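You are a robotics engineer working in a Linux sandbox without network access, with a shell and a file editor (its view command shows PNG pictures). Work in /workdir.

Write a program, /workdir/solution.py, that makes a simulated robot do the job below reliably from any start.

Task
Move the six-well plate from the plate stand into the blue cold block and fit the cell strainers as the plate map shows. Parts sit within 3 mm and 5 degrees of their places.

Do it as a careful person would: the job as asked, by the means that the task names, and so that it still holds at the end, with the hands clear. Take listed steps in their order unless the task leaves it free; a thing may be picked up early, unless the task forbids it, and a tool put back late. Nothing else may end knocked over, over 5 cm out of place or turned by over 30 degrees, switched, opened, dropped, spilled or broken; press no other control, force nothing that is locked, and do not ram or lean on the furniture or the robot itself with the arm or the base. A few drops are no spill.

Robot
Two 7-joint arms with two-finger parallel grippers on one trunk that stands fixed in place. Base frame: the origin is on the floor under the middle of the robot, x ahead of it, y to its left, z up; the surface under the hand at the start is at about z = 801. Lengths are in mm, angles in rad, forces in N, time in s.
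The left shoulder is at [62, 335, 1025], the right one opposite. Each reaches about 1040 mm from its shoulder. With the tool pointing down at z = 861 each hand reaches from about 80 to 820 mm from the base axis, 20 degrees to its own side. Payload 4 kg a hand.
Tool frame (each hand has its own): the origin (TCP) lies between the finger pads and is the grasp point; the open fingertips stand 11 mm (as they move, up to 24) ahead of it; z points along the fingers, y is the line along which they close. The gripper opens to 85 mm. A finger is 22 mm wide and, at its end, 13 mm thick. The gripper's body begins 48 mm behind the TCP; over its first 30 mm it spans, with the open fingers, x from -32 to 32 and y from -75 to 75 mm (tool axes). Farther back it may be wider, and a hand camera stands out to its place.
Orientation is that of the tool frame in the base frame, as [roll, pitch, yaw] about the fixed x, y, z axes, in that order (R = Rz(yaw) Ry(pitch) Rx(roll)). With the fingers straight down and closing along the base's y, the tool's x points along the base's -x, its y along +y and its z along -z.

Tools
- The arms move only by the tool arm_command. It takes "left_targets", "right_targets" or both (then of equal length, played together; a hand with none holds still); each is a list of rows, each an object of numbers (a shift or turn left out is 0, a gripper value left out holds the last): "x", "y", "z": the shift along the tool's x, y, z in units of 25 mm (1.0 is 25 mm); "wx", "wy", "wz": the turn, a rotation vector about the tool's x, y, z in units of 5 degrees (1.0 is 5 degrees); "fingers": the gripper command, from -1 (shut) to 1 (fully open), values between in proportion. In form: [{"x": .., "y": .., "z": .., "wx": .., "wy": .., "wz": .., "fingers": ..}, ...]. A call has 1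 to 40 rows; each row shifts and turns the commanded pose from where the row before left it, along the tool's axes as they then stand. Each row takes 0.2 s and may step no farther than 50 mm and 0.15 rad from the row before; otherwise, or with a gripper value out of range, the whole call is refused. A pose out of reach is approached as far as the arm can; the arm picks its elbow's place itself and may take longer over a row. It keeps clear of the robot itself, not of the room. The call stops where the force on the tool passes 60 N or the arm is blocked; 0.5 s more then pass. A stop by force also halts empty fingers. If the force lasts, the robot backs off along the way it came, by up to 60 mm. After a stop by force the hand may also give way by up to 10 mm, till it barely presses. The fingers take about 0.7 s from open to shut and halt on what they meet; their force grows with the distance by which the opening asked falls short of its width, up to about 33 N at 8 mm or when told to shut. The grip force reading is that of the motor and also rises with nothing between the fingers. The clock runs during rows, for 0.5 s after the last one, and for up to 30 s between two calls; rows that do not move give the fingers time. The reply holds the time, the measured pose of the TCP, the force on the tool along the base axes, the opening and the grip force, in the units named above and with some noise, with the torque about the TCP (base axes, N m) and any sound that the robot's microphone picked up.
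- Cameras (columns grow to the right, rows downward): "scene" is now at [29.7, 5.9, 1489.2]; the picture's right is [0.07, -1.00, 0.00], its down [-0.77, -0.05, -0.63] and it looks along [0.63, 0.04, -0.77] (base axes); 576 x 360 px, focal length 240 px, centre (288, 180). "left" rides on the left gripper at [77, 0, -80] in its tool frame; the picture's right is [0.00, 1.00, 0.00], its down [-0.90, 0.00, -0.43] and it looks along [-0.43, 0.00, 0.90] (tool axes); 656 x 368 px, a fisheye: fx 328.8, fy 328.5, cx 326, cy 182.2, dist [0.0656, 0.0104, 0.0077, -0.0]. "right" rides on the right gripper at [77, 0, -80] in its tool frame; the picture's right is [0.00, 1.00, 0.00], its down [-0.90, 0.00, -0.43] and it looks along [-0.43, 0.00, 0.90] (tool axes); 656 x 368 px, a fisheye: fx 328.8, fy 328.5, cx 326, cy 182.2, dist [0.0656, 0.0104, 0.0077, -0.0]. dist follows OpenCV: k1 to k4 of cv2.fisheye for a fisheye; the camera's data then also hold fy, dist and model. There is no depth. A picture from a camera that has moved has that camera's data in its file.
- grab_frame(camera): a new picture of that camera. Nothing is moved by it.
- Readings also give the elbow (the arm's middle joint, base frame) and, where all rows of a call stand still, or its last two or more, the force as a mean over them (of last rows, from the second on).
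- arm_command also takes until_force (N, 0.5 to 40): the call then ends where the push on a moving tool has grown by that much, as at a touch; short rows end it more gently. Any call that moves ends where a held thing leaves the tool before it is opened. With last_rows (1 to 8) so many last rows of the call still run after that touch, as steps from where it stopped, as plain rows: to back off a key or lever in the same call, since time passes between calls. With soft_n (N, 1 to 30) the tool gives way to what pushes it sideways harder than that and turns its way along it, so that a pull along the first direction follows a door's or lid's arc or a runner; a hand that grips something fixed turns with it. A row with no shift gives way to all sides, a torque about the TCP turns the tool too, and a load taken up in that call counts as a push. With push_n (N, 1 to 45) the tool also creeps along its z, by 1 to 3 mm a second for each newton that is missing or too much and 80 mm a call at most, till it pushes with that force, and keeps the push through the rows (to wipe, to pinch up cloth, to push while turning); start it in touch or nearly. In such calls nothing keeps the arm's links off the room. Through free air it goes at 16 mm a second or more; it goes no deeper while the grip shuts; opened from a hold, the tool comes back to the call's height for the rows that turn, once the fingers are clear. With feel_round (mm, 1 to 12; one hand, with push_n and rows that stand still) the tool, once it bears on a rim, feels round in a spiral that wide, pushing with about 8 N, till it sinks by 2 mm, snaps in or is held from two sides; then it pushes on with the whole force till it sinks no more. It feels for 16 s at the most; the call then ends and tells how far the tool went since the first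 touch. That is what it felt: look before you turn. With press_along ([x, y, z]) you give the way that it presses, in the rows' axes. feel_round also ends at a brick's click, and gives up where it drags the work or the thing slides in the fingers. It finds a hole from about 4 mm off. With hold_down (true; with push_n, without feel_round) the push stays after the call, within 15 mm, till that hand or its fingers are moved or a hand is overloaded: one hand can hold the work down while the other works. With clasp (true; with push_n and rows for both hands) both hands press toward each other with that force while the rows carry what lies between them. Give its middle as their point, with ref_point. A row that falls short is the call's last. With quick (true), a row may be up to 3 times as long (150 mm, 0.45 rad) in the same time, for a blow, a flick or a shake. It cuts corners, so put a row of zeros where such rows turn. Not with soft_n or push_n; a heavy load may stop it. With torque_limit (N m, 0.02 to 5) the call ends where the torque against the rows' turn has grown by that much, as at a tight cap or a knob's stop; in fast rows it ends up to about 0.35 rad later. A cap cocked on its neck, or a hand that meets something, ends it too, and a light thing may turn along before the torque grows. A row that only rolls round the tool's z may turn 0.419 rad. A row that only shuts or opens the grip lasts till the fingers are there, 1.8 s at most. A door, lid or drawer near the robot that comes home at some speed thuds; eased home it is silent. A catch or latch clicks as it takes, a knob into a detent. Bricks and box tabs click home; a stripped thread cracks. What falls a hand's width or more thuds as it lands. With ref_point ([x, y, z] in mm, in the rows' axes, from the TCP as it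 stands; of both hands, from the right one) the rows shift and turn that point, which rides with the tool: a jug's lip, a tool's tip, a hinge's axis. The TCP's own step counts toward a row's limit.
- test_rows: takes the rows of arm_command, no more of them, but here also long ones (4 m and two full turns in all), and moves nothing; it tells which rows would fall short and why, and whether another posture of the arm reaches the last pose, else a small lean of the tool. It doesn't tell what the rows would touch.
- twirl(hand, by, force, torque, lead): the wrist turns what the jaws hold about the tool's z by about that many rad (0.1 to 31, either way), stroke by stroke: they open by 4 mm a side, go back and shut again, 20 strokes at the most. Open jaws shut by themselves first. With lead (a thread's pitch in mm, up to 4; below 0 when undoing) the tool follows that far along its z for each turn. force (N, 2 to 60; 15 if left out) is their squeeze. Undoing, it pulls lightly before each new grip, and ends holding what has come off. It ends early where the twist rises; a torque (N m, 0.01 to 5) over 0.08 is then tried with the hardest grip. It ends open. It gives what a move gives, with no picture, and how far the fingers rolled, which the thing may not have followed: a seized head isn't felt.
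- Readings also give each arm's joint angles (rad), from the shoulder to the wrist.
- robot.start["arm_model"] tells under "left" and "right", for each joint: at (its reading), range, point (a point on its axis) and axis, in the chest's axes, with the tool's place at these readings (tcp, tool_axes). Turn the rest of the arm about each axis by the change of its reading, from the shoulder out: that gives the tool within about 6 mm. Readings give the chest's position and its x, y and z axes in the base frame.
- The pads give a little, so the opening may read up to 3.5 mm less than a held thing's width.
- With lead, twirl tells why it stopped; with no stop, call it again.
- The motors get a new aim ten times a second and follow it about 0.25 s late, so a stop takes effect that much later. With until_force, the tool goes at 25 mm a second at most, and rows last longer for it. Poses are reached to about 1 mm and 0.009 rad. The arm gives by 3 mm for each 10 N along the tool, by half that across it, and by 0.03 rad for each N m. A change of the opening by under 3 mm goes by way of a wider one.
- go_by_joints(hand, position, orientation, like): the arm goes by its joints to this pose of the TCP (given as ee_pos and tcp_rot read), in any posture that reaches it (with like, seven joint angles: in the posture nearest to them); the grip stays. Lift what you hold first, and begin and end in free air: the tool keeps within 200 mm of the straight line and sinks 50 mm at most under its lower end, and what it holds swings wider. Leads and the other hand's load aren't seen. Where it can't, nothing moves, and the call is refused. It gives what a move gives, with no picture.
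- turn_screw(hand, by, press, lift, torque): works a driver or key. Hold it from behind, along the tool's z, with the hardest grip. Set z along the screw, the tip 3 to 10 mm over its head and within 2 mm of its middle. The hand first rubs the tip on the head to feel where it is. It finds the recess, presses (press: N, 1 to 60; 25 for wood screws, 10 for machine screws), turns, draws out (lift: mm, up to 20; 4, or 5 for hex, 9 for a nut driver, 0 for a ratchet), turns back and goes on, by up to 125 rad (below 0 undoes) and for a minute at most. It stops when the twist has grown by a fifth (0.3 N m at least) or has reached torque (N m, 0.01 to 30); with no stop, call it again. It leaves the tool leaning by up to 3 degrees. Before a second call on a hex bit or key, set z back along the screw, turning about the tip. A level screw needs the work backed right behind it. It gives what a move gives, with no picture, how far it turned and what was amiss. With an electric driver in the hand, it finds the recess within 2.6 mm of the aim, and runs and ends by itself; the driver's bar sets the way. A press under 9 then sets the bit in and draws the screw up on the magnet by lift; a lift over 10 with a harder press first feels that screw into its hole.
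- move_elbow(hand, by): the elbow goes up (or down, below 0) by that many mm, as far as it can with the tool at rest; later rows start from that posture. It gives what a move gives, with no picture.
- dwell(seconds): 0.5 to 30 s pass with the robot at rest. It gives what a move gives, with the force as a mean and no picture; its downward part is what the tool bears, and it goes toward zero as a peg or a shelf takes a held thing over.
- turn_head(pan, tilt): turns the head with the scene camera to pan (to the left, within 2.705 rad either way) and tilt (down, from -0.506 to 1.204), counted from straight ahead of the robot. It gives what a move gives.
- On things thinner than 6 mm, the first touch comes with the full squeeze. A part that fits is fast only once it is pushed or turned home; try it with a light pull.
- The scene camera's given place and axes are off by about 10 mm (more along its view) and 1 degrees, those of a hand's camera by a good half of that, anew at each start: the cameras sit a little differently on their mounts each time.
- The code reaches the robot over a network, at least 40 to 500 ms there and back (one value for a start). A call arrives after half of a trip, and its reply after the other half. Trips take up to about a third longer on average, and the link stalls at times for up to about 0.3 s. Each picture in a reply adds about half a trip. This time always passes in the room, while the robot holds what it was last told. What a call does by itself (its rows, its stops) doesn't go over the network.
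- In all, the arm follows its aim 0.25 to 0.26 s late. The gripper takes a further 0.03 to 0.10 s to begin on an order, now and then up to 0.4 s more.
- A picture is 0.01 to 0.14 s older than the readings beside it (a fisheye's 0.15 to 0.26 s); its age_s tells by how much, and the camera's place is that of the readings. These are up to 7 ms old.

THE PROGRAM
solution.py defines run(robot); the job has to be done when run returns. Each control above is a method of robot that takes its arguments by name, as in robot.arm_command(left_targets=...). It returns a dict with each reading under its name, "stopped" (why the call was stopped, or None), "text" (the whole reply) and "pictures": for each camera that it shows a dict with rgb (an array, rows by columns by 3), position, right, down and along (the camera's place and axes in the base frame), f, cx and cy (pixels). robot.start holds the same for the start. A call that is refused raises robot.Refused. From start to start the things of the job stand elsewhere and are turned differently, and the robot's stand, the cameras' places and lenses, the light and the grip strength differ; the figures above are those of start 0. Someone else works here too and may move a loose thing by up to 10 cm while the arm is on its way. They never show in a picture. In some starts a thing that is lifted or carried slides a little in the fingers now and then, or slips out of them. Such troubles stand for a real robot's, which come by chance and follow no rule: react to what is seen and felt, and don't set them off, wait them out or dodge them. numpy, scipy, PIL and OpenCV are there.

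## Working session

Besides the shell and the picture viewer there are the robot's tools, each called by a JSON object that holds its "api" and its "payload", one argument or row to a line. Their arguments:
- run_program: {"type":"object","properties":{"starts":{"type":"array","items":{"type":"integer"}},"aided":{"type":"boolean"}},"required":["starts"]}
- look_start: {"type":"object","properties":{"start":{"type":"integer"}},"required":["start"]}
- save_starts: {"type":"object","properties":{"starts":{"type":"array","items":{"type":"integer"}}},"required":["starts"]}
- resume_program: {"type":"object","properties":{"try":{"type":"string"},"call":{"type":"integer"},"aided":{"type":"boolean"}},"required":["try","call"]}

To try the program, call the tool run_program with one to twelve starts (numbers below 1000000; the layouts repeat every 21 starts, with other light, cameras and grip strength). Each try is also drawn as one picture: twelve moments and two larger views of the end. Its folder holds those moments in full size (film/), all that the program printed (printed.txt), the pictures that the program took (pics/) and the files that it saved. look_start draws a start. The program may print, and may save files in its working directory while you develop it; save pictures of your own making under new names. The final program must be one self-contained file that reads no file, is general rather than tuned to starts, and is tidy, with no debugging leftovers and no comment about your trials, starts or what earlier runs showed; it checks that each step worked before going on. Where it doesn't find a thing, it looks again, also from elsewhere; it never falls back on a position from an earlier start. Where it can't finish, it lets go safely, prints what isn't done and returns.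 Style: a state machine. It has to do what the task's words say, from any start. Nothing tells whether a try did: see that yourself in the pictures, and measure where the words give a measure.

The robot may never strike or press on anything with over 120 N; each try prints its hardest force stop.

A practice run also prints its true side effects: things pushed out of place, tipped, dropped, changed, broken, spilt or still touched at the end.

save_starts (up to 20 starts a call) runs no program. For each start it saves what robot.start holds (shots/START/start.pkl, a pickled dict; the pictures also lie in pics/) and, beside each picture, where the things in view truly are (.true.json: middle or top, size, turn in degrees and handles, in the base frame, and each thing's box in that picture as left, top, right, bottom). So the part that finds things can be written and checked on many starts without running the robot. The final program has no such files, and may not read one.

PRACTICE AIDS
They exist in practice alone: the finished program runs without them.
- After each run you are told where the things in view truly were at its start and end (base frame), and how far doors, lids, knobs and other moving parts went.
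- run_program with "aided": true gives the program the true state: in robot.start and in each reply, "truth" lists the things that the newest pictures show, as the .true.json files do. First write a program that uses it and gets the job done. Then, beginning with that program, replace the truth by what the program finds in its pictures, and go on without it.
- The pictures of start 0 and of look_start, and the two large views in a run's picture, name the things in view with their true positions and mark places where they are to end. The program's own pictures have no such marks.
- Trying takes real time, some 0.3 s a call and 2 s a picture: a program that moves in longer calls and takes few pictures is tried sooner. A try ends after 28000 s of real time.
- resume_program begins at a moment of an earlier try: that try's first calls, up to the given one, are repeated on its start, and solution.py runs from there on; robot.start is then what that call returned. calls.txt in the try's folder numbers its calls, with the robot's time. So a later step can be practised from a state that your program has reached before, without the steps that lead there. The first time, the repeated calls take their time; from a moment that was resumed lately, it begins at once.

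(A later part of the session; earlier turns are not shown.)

View /workdir/pics/z.png

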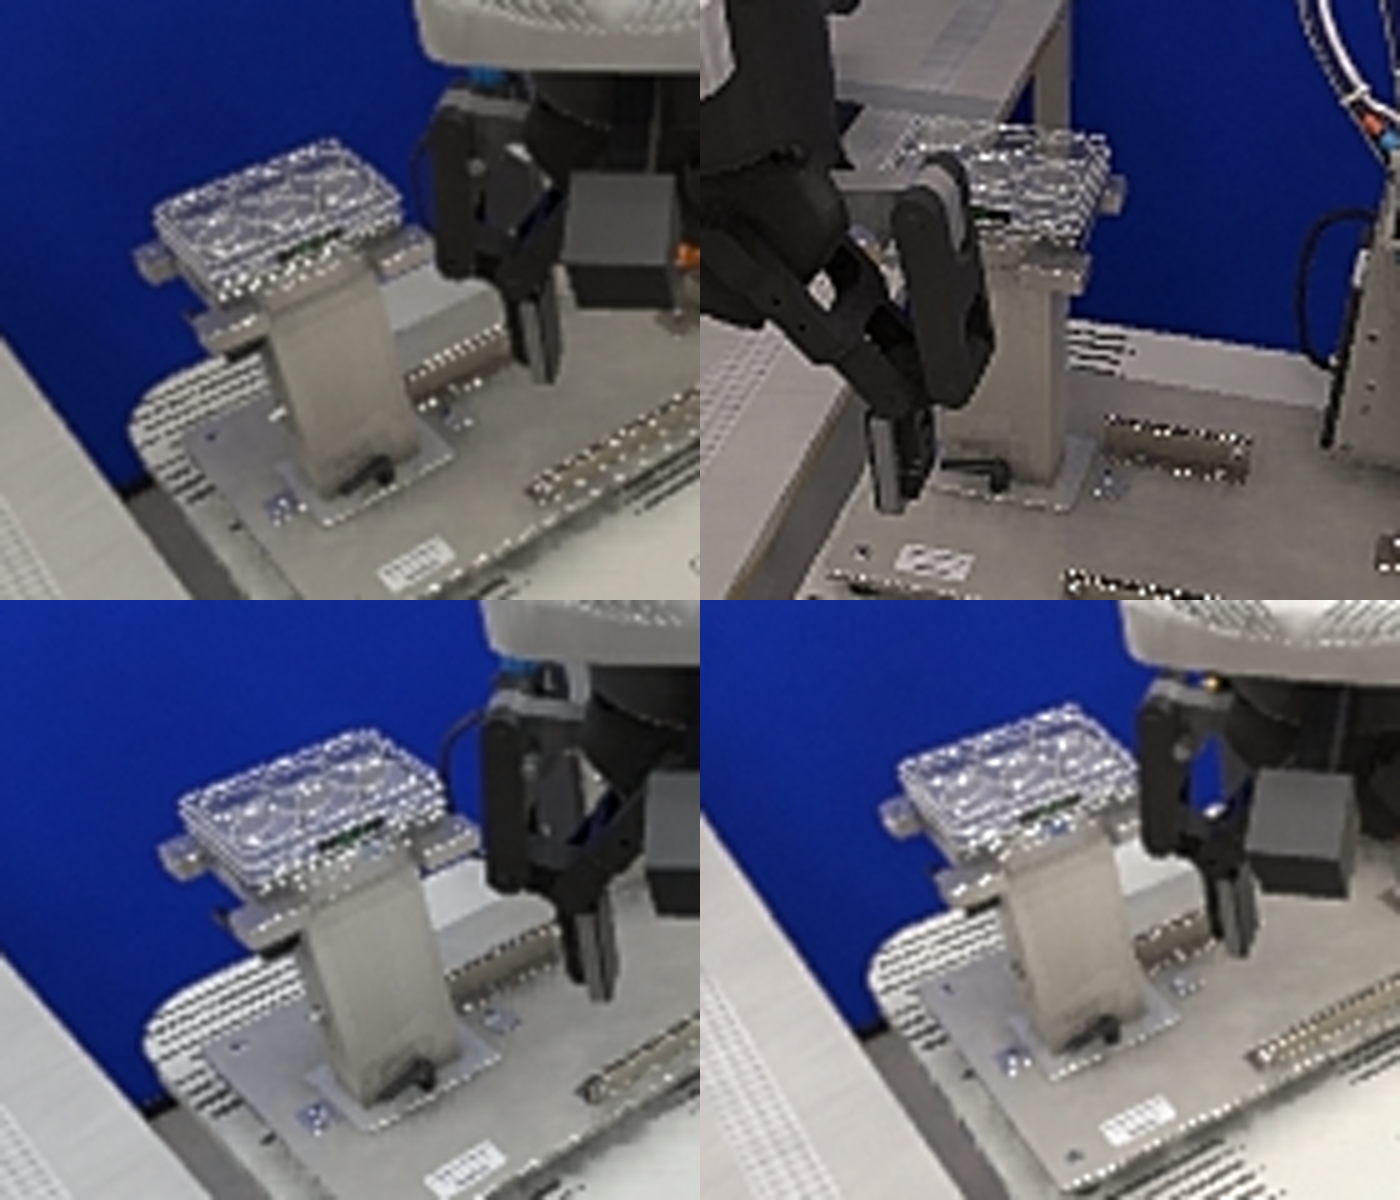

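```bash
cd /workdir; mkdir -p dev; cat > dev/base.py <<'E'
import math, pickle
import numpy as np, cv2
from scipy.spatial.transform import Rotation as Rot

def unit(v):
    v=np.asarray(v,float); return v/np.linalg.norm(v)
def Rdown(yaw, pitch=0.0):
    """tool down; yaw 0: closing along base y, camera toward the robot. pitch>0: fingers lean forward (away from the camera side)."""
    return (Rot.from_euler('z',yaw)*Rot.from_euler('y',-pitch)).as_matrix()@np.diag([-1.,1.,-1.])
class H:
    def __init__(s,robot):
        s.r=robot; s.last=robot.start; s.log=[]
    def pose(s,h):
        return np.array(s.last[h+'_ee_pos'],float), Rot.from_euler('xyz',s.last[h+'_tcp_rot']).as_matrix()
    def rows(s,p0,R0,p1,R1,step=40,astep=0.12,n=None):
        rv=Rot.from_matrix(R0.T@R1).as_rotvec()
        n=n or max(1,int(math.ceil(max(np.linalg.norm(p1-p0)/step,np.linalg.norm(rv)/astep))))
        out=[];R=R0
        for i in range(n):
            d=R.T@((p1-p0)/n)/25; w=rv/n/math.radians(5)
            out.append(dict(x=float(d[0]),y=float(d[1]),z=float(d[2]),wx=float(w[0]),wy=float(w[1]),wz=float(w[2])))
            R=R@Rot.from_rotvec(rv/n).as_matrix()
        return out
    def go(s,h,p,R=None,step=40,fingers=None,**k):
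        p0,R0=s.pose(h); p=np.array(p,float)
        R=R0 if R is None else R
        rows=s.rows(p0,R0,p,R,step)
        if fingers is not None: rows[0]['fingers']=fingers
        while rows:
            s.last=s.r.arm_command(**{h+'_targets':rows[:40]},**k); rows=rows[40:]
            if s.last['stopped']: break
        p1,R1=s.pose(h)
        print(h,'go',p.round(1),'err',(p1-p).round(1),'rot',np.degrees(Rot.from_matrix(R1@R.T).as_rotvec()).round(2),'F',s.last[h+'_wrist_force'],'w',s.last[h+'_width'],s.last['stopped'],'t',s.last['t'],list(s.last.get('pictures',{})))
        return s.last
    def grip(s,h,f):
        s.last=s.r.arm_command(**{h+'_targets':[dict(fingers=f)]})
        print(h,'grip',f,'w',s.last[h+'_width'],'ff',s.last[h+'_finger_force'],'F',s.last[h+'_wrist_force'],s.last[h+'_ee_pos'],s.last['stopped'])
    def snap(s,cam,name):
        r=s.r.grab_frame(camera=cam)
        d={k:v for k,v in r.items()}
        d['state']={k:v for k,v in s.last.items() if k!='pictures'}
        pickle.dump(d,open(name+'.pkl','wb'))
        cv2.imwrite(name+'.png',r['pictures'][cam]['rgb'][:,:,::-1])
        return r
E
cat dev/base.py > solution.py; cat >> solution.py <<'E'
def run(robot):
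    h=H(robot)
    T=robot.start['truth']
    print([t['name'] for t in T])
    P=np.array([793.,260,1059])
    r=h.go('left',[600,260,1224],Rdown(0))
    print(r['text'])
    r=h.snap('left','a0'); print(r['text'], r.keys())
    h.go('left',[700,260,1180],Rdown(0,0.3)); h.snap('left','a1')
    h.go('left',[770,260,1130],Rdown(0,0.0)); h.snap('left','a2')
    h.go('left',[790,260,1110],Rdown(0,0.0)); h.snap('left','a3')
    h.go('left',[700,260,1130],Rdown(0,0.6)); h.snap('left','a4')
    h.go('left',[690,260,1050],Rdown(0,0.9)); h.snap('left','a5')
    h.go('left',[650,260,1150],Rdown(0,0.0)); 
    h.go('left',[330,60,1000],Rdown(0,0.0)); h.snap('left','b0')
    h.go('left',[310,60,870],Rdown(0,0.0)); h.snap('left','b1')
    h.go('left',[290,246,900],Rdown(0,0.0)); h.snap('left','b2')
    h.go('left',[411,165,900],Rdown(0,0.0)); h.snap('left','b3')
    h.go('left',[411,165,855],Rdown(0,0.0)); h.snap('left','b4')
    h.go('left',[360,165,850],Rdown(0,0.6)); h.snap('left','b5')
    h.go('left',[300,300,1100],Rdown(0,0.0))
    h.snap('scene','s0')
E
```

```text
(no output)
```

{"api": "run_program", "payload": {
  "starts": [0],
  "aided": true
}}

```text
start 0: the program ran to its end; ended at 30 s after 27 calls; force stops 0; side effects: none; picture: runs/004_start0/film.png
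truly, at the start (base frame, mm): six-well plate with thermometer strip middle [793.0, 260.0, 1059.0], turned -90.0 degrees; cell strainer middle [448.0, -32.0, 814.0], turned -32.0 degrees; cell strainer middle [303.0, -223.0, 814.0], turned 50.0 degrees; cell strainer middle [411.0, 165.0, 814.0], turned 117.0 degrees; cell strainer middle [447.0, -120.0, 814.0], turned 11.0 degrees; cell strainer middle [216.0, 35.0, 814.0], turned 87.0 degrees; cell strainer middle [401.0, -275.0, 814.0], turned -39.0 degrees; cold block middle [310.0, 60.0, 811.0], turned -90.0 degrees; plate map middle [280.0, 246.0, 816.0], turned -81.0 degrees
truly, at the end (base frame, mm): six-well plate with thermometer strip middle [793.0, 260.0, 1059.0], turned -90.0 degrees; cell strainer middle [448.0, -32.0, 814.0], turned -32.0 degrees; cell strainer middle [303.0, -223.0, 814.0], turned 50.0 degrees; cell strainer middle [411.0, 165.0, 814.0], turned 117.0 degrees; cell strainer middle [447.0, -120.0, 814.0], turned 11.0 degrees; cell strainer middle [216.0, 35.0, 814.0], turned 87.0 degrees; cell strainer middle [401.0, -275.0, 814.0], turned -39.0 degrees; plate map middle [280.0, 246.0, 816.0], turned -81.0 degrees; emergency stop button middle [525.0, 481.0, 897.0], slid to 0.0 (shut 0.0, open 6.0); cold block middle [310.0, 60.0, 811.0], turned -90.0 degrees
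truly, parts that move: plate stand nest slides from 0 (shut) to 25 (open) mm: -0 at the start, -0 to -0 on the way, -0 at the end; height clamp lever turns from 0 (shut) to 80 (open) degrees: 0 at the start, 0 to 0 on the way, 0 at the end; plate stand column slides from 0 (shut) to 10 (open) mm: 0 at the start, 0 to 0 on the way, 0 at the end; applicator swing arm turns from 0 (shut) to 104 (open) degrees: -0 at the start, -0 to -0 on the way, -0 at the end; emergency stop button slides from 0 (shut) to 6 (open) mm: 0 at the start, 0 to 0 on the way, 0 at the end; print head lever turns from 0 (shut) to 85 (open) degrees: -0 at the start, -0 to -0 on the way, -0 at the end; front foot clamp lever turns from 0 (shut) to 80 (open) degrees: 0 at the start, 0 to 0 on the way, 0 at the end; applicator pad slides from 0 (shut) to 90 (open) mm: 0 at the start, 0 to 0 on the way, 0 at the end
9 -0.09] F [-0.4, 0.4, 0.1] w 85.3 None t 2.3 []
t: 2.3
left_ee_pos: [545.5, 222.3, 1223.8]
left_tcp_rot: [-3.14, 0.005, 3.14]
left_wrist_force: [-0.4, 0.4, 0.1]
left_torque: [-0.04, 0.03, 0.0]
left_width: 85.3
left_finger_force: 0.1
left_joint angles: [0.188, 0.55, -0.086, 0.527, 0.051, 2.059, 2.906]
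left_elbow: [277.1, 294.0, 1385.5]
left hand out of reach, approached as far as the arm can: row 7 (row 7: joint 6 at its end (1 is at the shoulder); short by 31.0 mm and 0.017 rad)
right_ee_pos: [318.2, -200.3, 1247.7]
right_tcp_rot: [-3.141, 0.0, 3.141]
right_wrist_force: [0.8, 0.5, -0.4]
right_torque: [-0.02, -0.01, 0.03]
right_width: 85.2
right_finger_force: 0.1
right_joint angles: [0.471, -0.012, 0.01, 1.22, 0.0, 1.934, 2.681]
right_elbow: [57.7, -338.2, 1444.5]
left joints allow a turn about the tool's z of: [0.175, -6.109]
chest position: [0.1, 0.1, 1024.7]
chest axes: [[1.0, 0.0, 0.0], [0.0, 1.0, 0.0], [0.0, 0.0, 1.0]]
head pan, tilt: [0.07, 0.885]
taken dict_keys(['stopped', 'text', 'taken', 'truth', 'pictures'])
left go [ 700.  260. 1180.] err [-0.8 -0.9  2. ] rot [-0.09 -0.23 -0.12] F [-0.7, 0.5, -1.2] w 85.3 None t 4.2 []
left go [ 770.  260. 1130.] err [-56.5  -0.2  40.7] rot [ -0.32 -13.98  -0.06] F [0.7, 0.2, -0.9] w 85.3 None t 5.8 []
left go [ 790.  260. 1110.] err [-74.5  -0.5  59.5] rot [ -0.21 -13.98  -0.05] F [0.1, -0.3, 0.5] w 85.3 None t 6.9 []
left go [ 700.  260. 1130.] err [-2.3 -0.7 -1.1] rot [ 0.08 -0.06  0.09] F [-0.4, 0.7, 0.5] w 85.3 None t 9.2 []
left go [ 690.  260. 1050.] err [-0.8  0.7  0.5] rot [-0.06 -0.06  0.25] F [0.3, 0.0, -0.3] w 85.3 None t 11.1 []
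left go [ 650.  260. 1150.] err [ 3.4 -0.6 -3.9] rot [-0.09 -1.6  -0.21] F [0.3, -0.5, -0.5] w 85.3 None t 14.3 []
left go [ 330.   60. 1000.] err [-1.3 -0.2  0.7] rot [0.26 0.12 0.32] F [-1.2, 0.9, 0.0] w 85.3 None t 17.4 []
left go [310.  60. 870.] err [0.7 1.7 1.2] rot [-0.09  0.   -0.09] F [-0.3, -0.4, 0.5] w 85.3 None t 19.1 []
left go [290. 246. 900.] err [-1.8 -2.1 -1.5] rot [-0.44 -0.11 -0.21] F [0.0, -0.8, -0.6] w 85.3 None t 21.1 []
left go [411. 165. 900.] err [ 1.6 -1.  -1.8] rot [ 0.38  0.4  -0.09] F [-0.5, 0.1, 0.2] w 85.3 None t 22.9 []
left go [411. 165. 855.] err [ 0.3  0.9 -0.5] rot [-0.09 -0.11  0.09] F [-0.4, -0.9, -0.6] w 85.3 None t 24.2 []
left go [360. 165. 850.] err [8.5 0.8 3.2] rot [0.17 5.67 0.31] F [0.3, 0.2, 0.0] w 85.3 None t 27.1 []
left go [ 300.  300. 1100.] err [0.5 0.  0.1] rot [-0.21 -0.29 -0.49] F [1.0, 0.1, -0.4] w 85.3 None t 29.9 []
```

```bash
cd /workdir; ls runs/004_start0 runs/004_start0/*/; ls; cat > dev/mont.py <<'E'
import sys,cv2,numpy as np
out=sys.argv[1]; cols=int(sys.argv[2]); sc=float(sys.argv[3])
ims=[]
for f in sys.argv[4:]:
    im=cv2.imread(f); im=cv2.resize(im,None,fx=sc,fy=sc,interpolation=cv2.INTER_CUBIC)
    cv2.putText(im,f.split('/')[-1][:-4],(5,18),0,0.6,(0,0,255),2); ims.append(im)
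h=max(i.shape[0] for i in ims); w=max(i.shape[1] for i in ims)
ims=[cv2.copyMakeBorder(i,0,h-i.shape[0],0,w-i.shape[1],0) for i in ims]
while len(ims)%cols: ims.append(np.zeros_like(ims[0]))
cv2.imwrite(out,np.vstack([np.hstack(ims[i:i+cols]) for i in range(0,len(ims),cols)]))
E
d=runs/004_start0; python3 dev/mont.py pics/m.png 2 1.4 $d/a?.png; python3 dev/mont.py pics/m2.png 2 1.4 $d/b?.png
```

```text
runs/004_start0:
a0.pkl
a0.png
a1.pkl
a1.png
a2.pkl
a2.png
a3.pkl
a3.png
a4.pkl
a4.png
a5.pkl
a5.png
b0.pkl
b0.png
b1.pkl
b1.png
b2.pkl
b2.png
b3.pkl
b3.png
b4.pkl
b4.png
b5.pkl
b5.png
calls.txt
film
film.png
pics
printed.txt
s0.pkl
s0.png
solution.py

runs/004_start0/film/:
00_0s.png
01_6s.png
02_6s.png
03_11s.png
04_18s.png
05_18s.png
06_23s.png
07_23s.png
08_30s.png
09_30s.png
10_30s.png
11_30s.png

runs/004_start0/pics/:
000_left.json
000_left.png
000_right.json
000_right.png
000_scene.json
000_scene.png
002_left.json
002_left.png
004_left.json
004_left.png
007_left.json
007_left.png
009_left.json
009_left.png
011_left.json
011_left.png
014_left.json
014_left.png
018_left.json
018_left.png
020_left.json
020_left.png
022_left.json
022_left.png
025_left.json
025_left.png
027_left.json
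027_left.png
029_left.json
029_left.png
032_scene.json
032_scene.png
dev
ov.py
pics
runs
shots
solution.py
start0
```

View /workdir/pics/m.png

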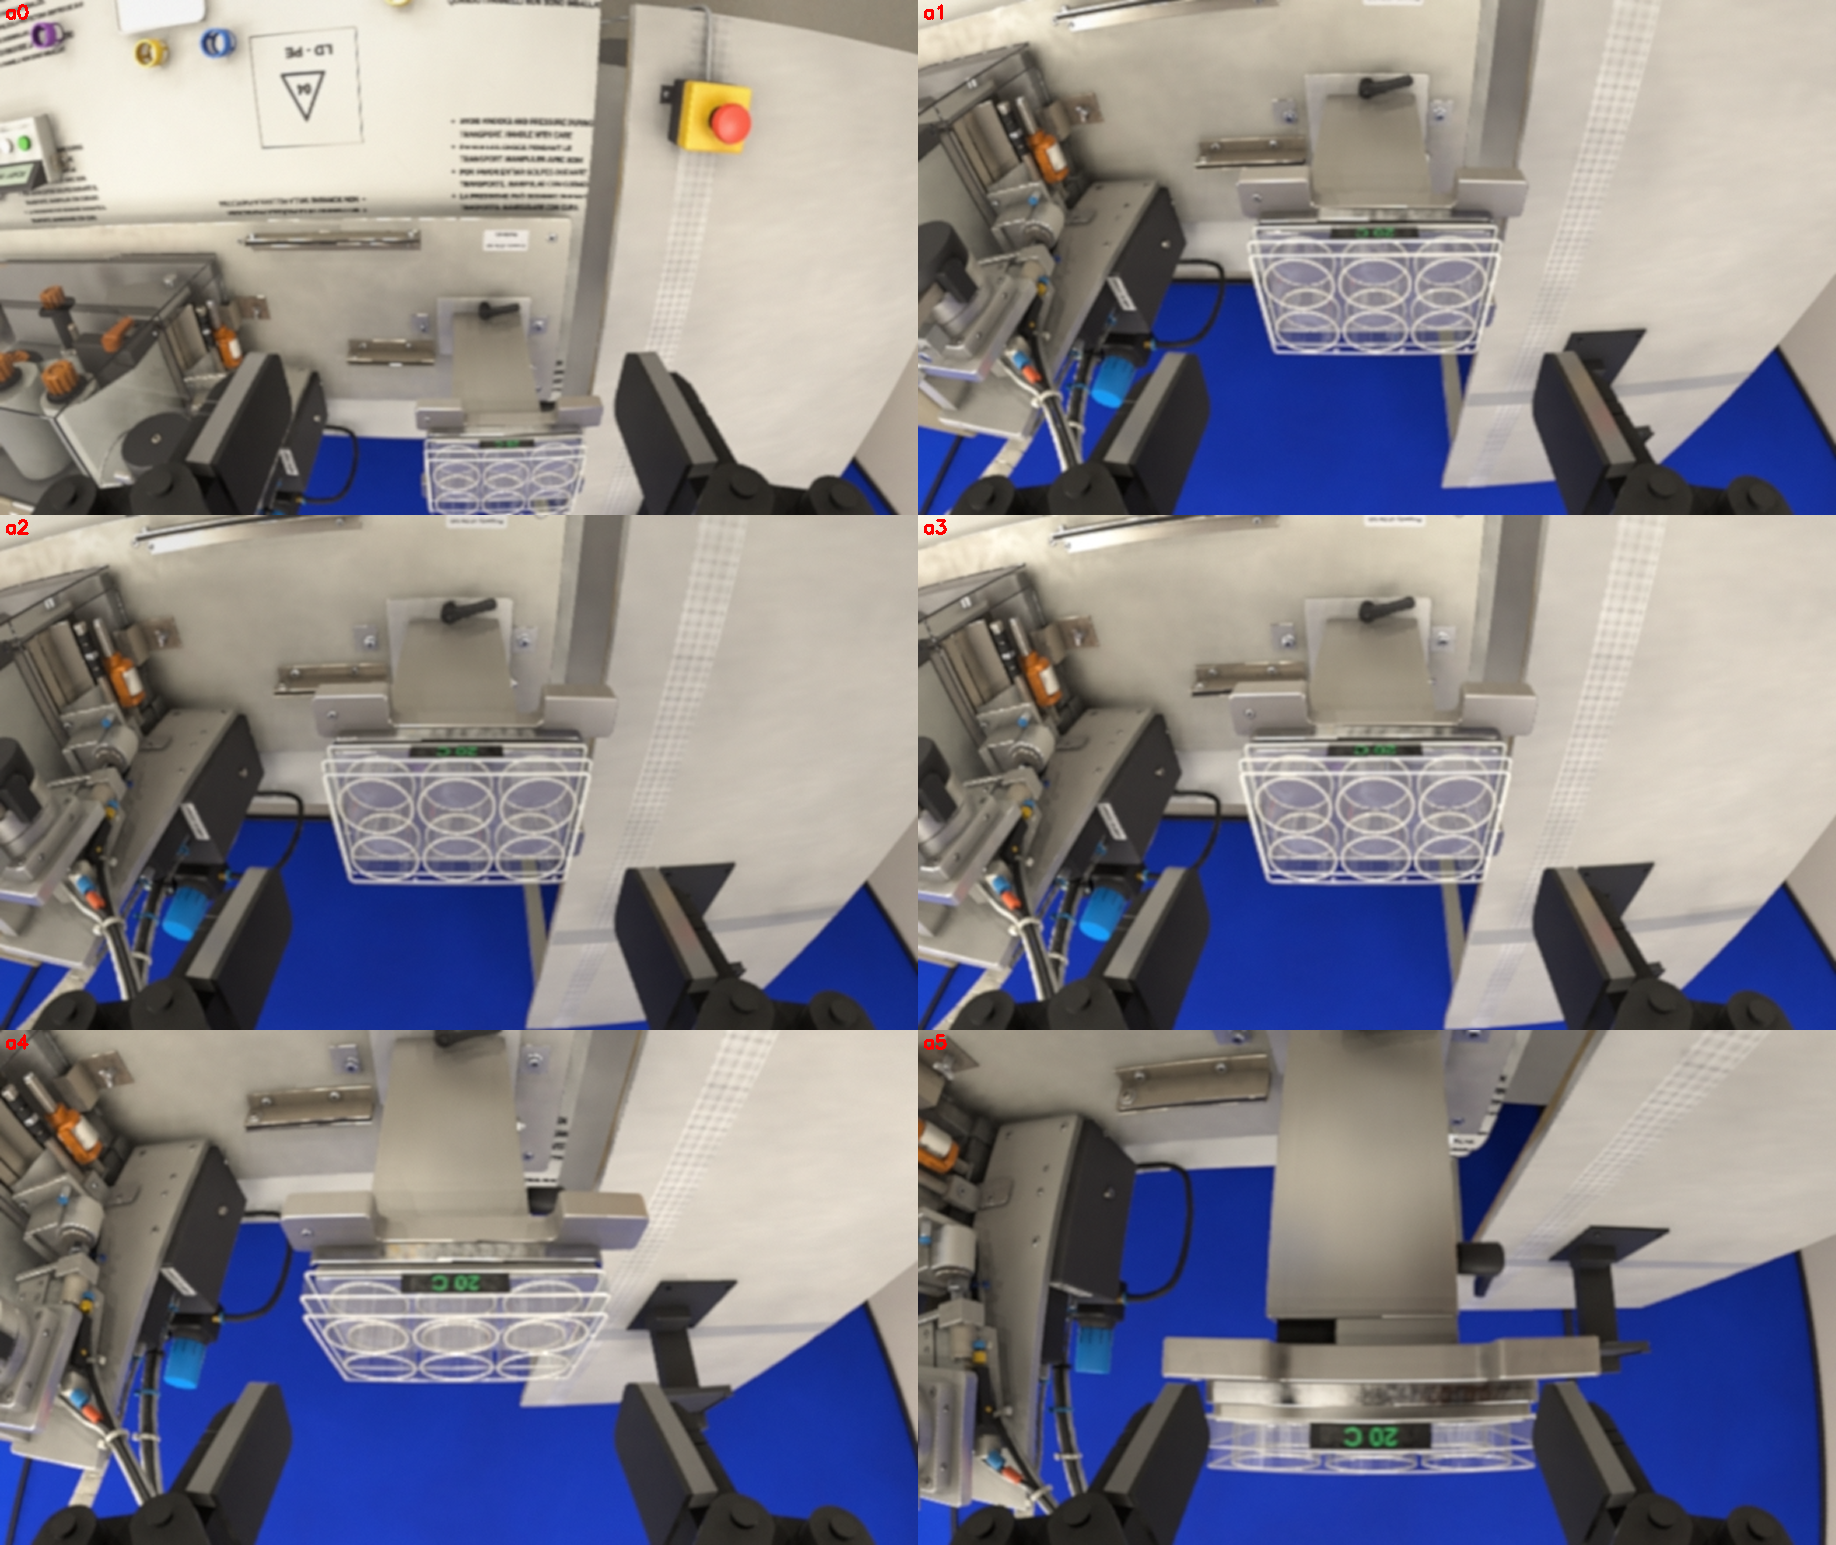

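View /workdir/pics/m2.png

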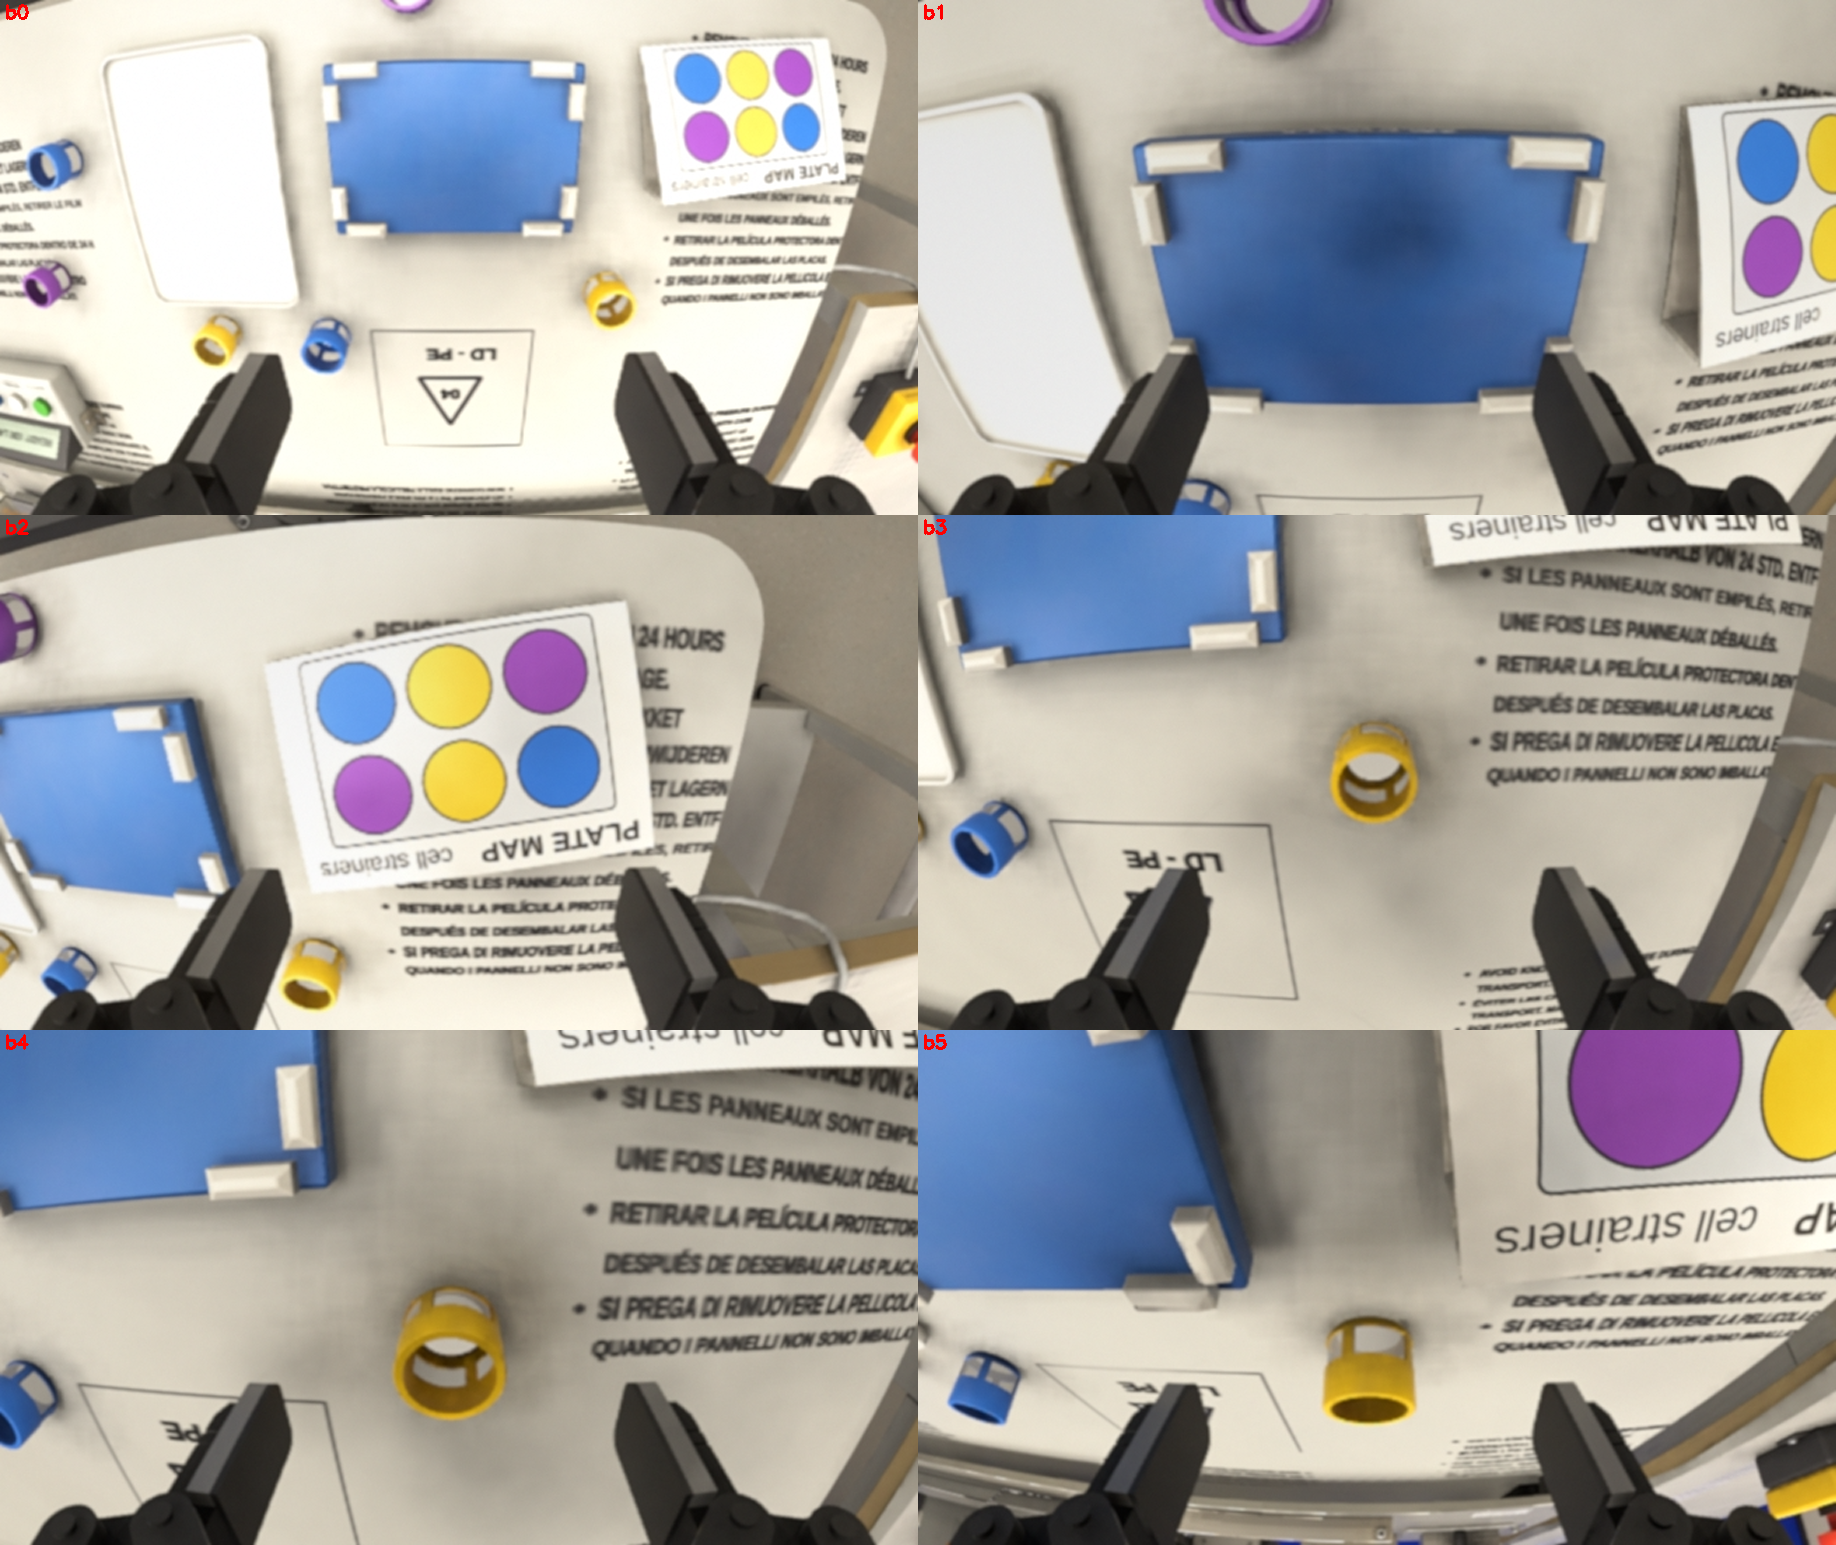

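```bash
cd /workdir; python3 - <<'E'
import cv2,numpy as np
d='runs/004_start0/'
r=lambda n,y0,y1,x0,x1,s:cv2.resize(cv2.imread(d+n+'.png')[y0:y1,x0:x1],None,fx=s,fy=s,interpolation=cv2.INTER_CUBIC)
cv2.imwrite('pics/z.png',np.vstack([r('a2',110,280,195,465,5),r('a4',105,265,195,465,5),r('a5',210,330,190,460,5)]))
E
cat runs/004_start0/calls.txt | head -40; cat runs/004_start0/printed.txt | head -5
```

```text
1 2.3 s arm_command
2 2.4 s grab_frame
3 4.2 s arm_command
4 4.3 s grab_frame
5 5.8 s arm_command
6 5.9 s grab_frame
7 6.9 s arm_command
8 7.0 s grab_frame
9 9.2 s arm_command
10 9.4 s grab_frame
11 11.1 s arm_command
12 11.3 s grab_frame
13 14.3 s arm_command
14 17.4 s arm_command
15 17.6 s grab_frame
16 19.1 s arm_command
17 19.3 s grab_frame
18 21.1 s arm_command
19 21.2 s grab_frame
20 22.9 s arm_command
21 23.0 s grab_frame
22 24.2 s arm_command
23 24.3 s grab_frame
24 27.1 s arm_command
25 27.3 s grab_frame
26 29.9 s arm_command
27 30.0 s grab_frame
['six-well plate with thermometer strip', 'cell strainer', 'cell strainer', 'cell strainer', 'cell strainer', 'cell strainer', 'cell strainer', 'cold block', 'plate map']
left go [ 600.  260. 1224.] err [-54.5 -37.7  -0.2] rot [-0.09 -0.29 -0.09] F [-0.4, 0.4, 0.1] w 85.3 None t 2.3 []
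t: 2.3
left_ee_pos: [545.5, 222.3, 1223.8]
left_tcp_rot: [-3.14, 0.005, 3.14]
```

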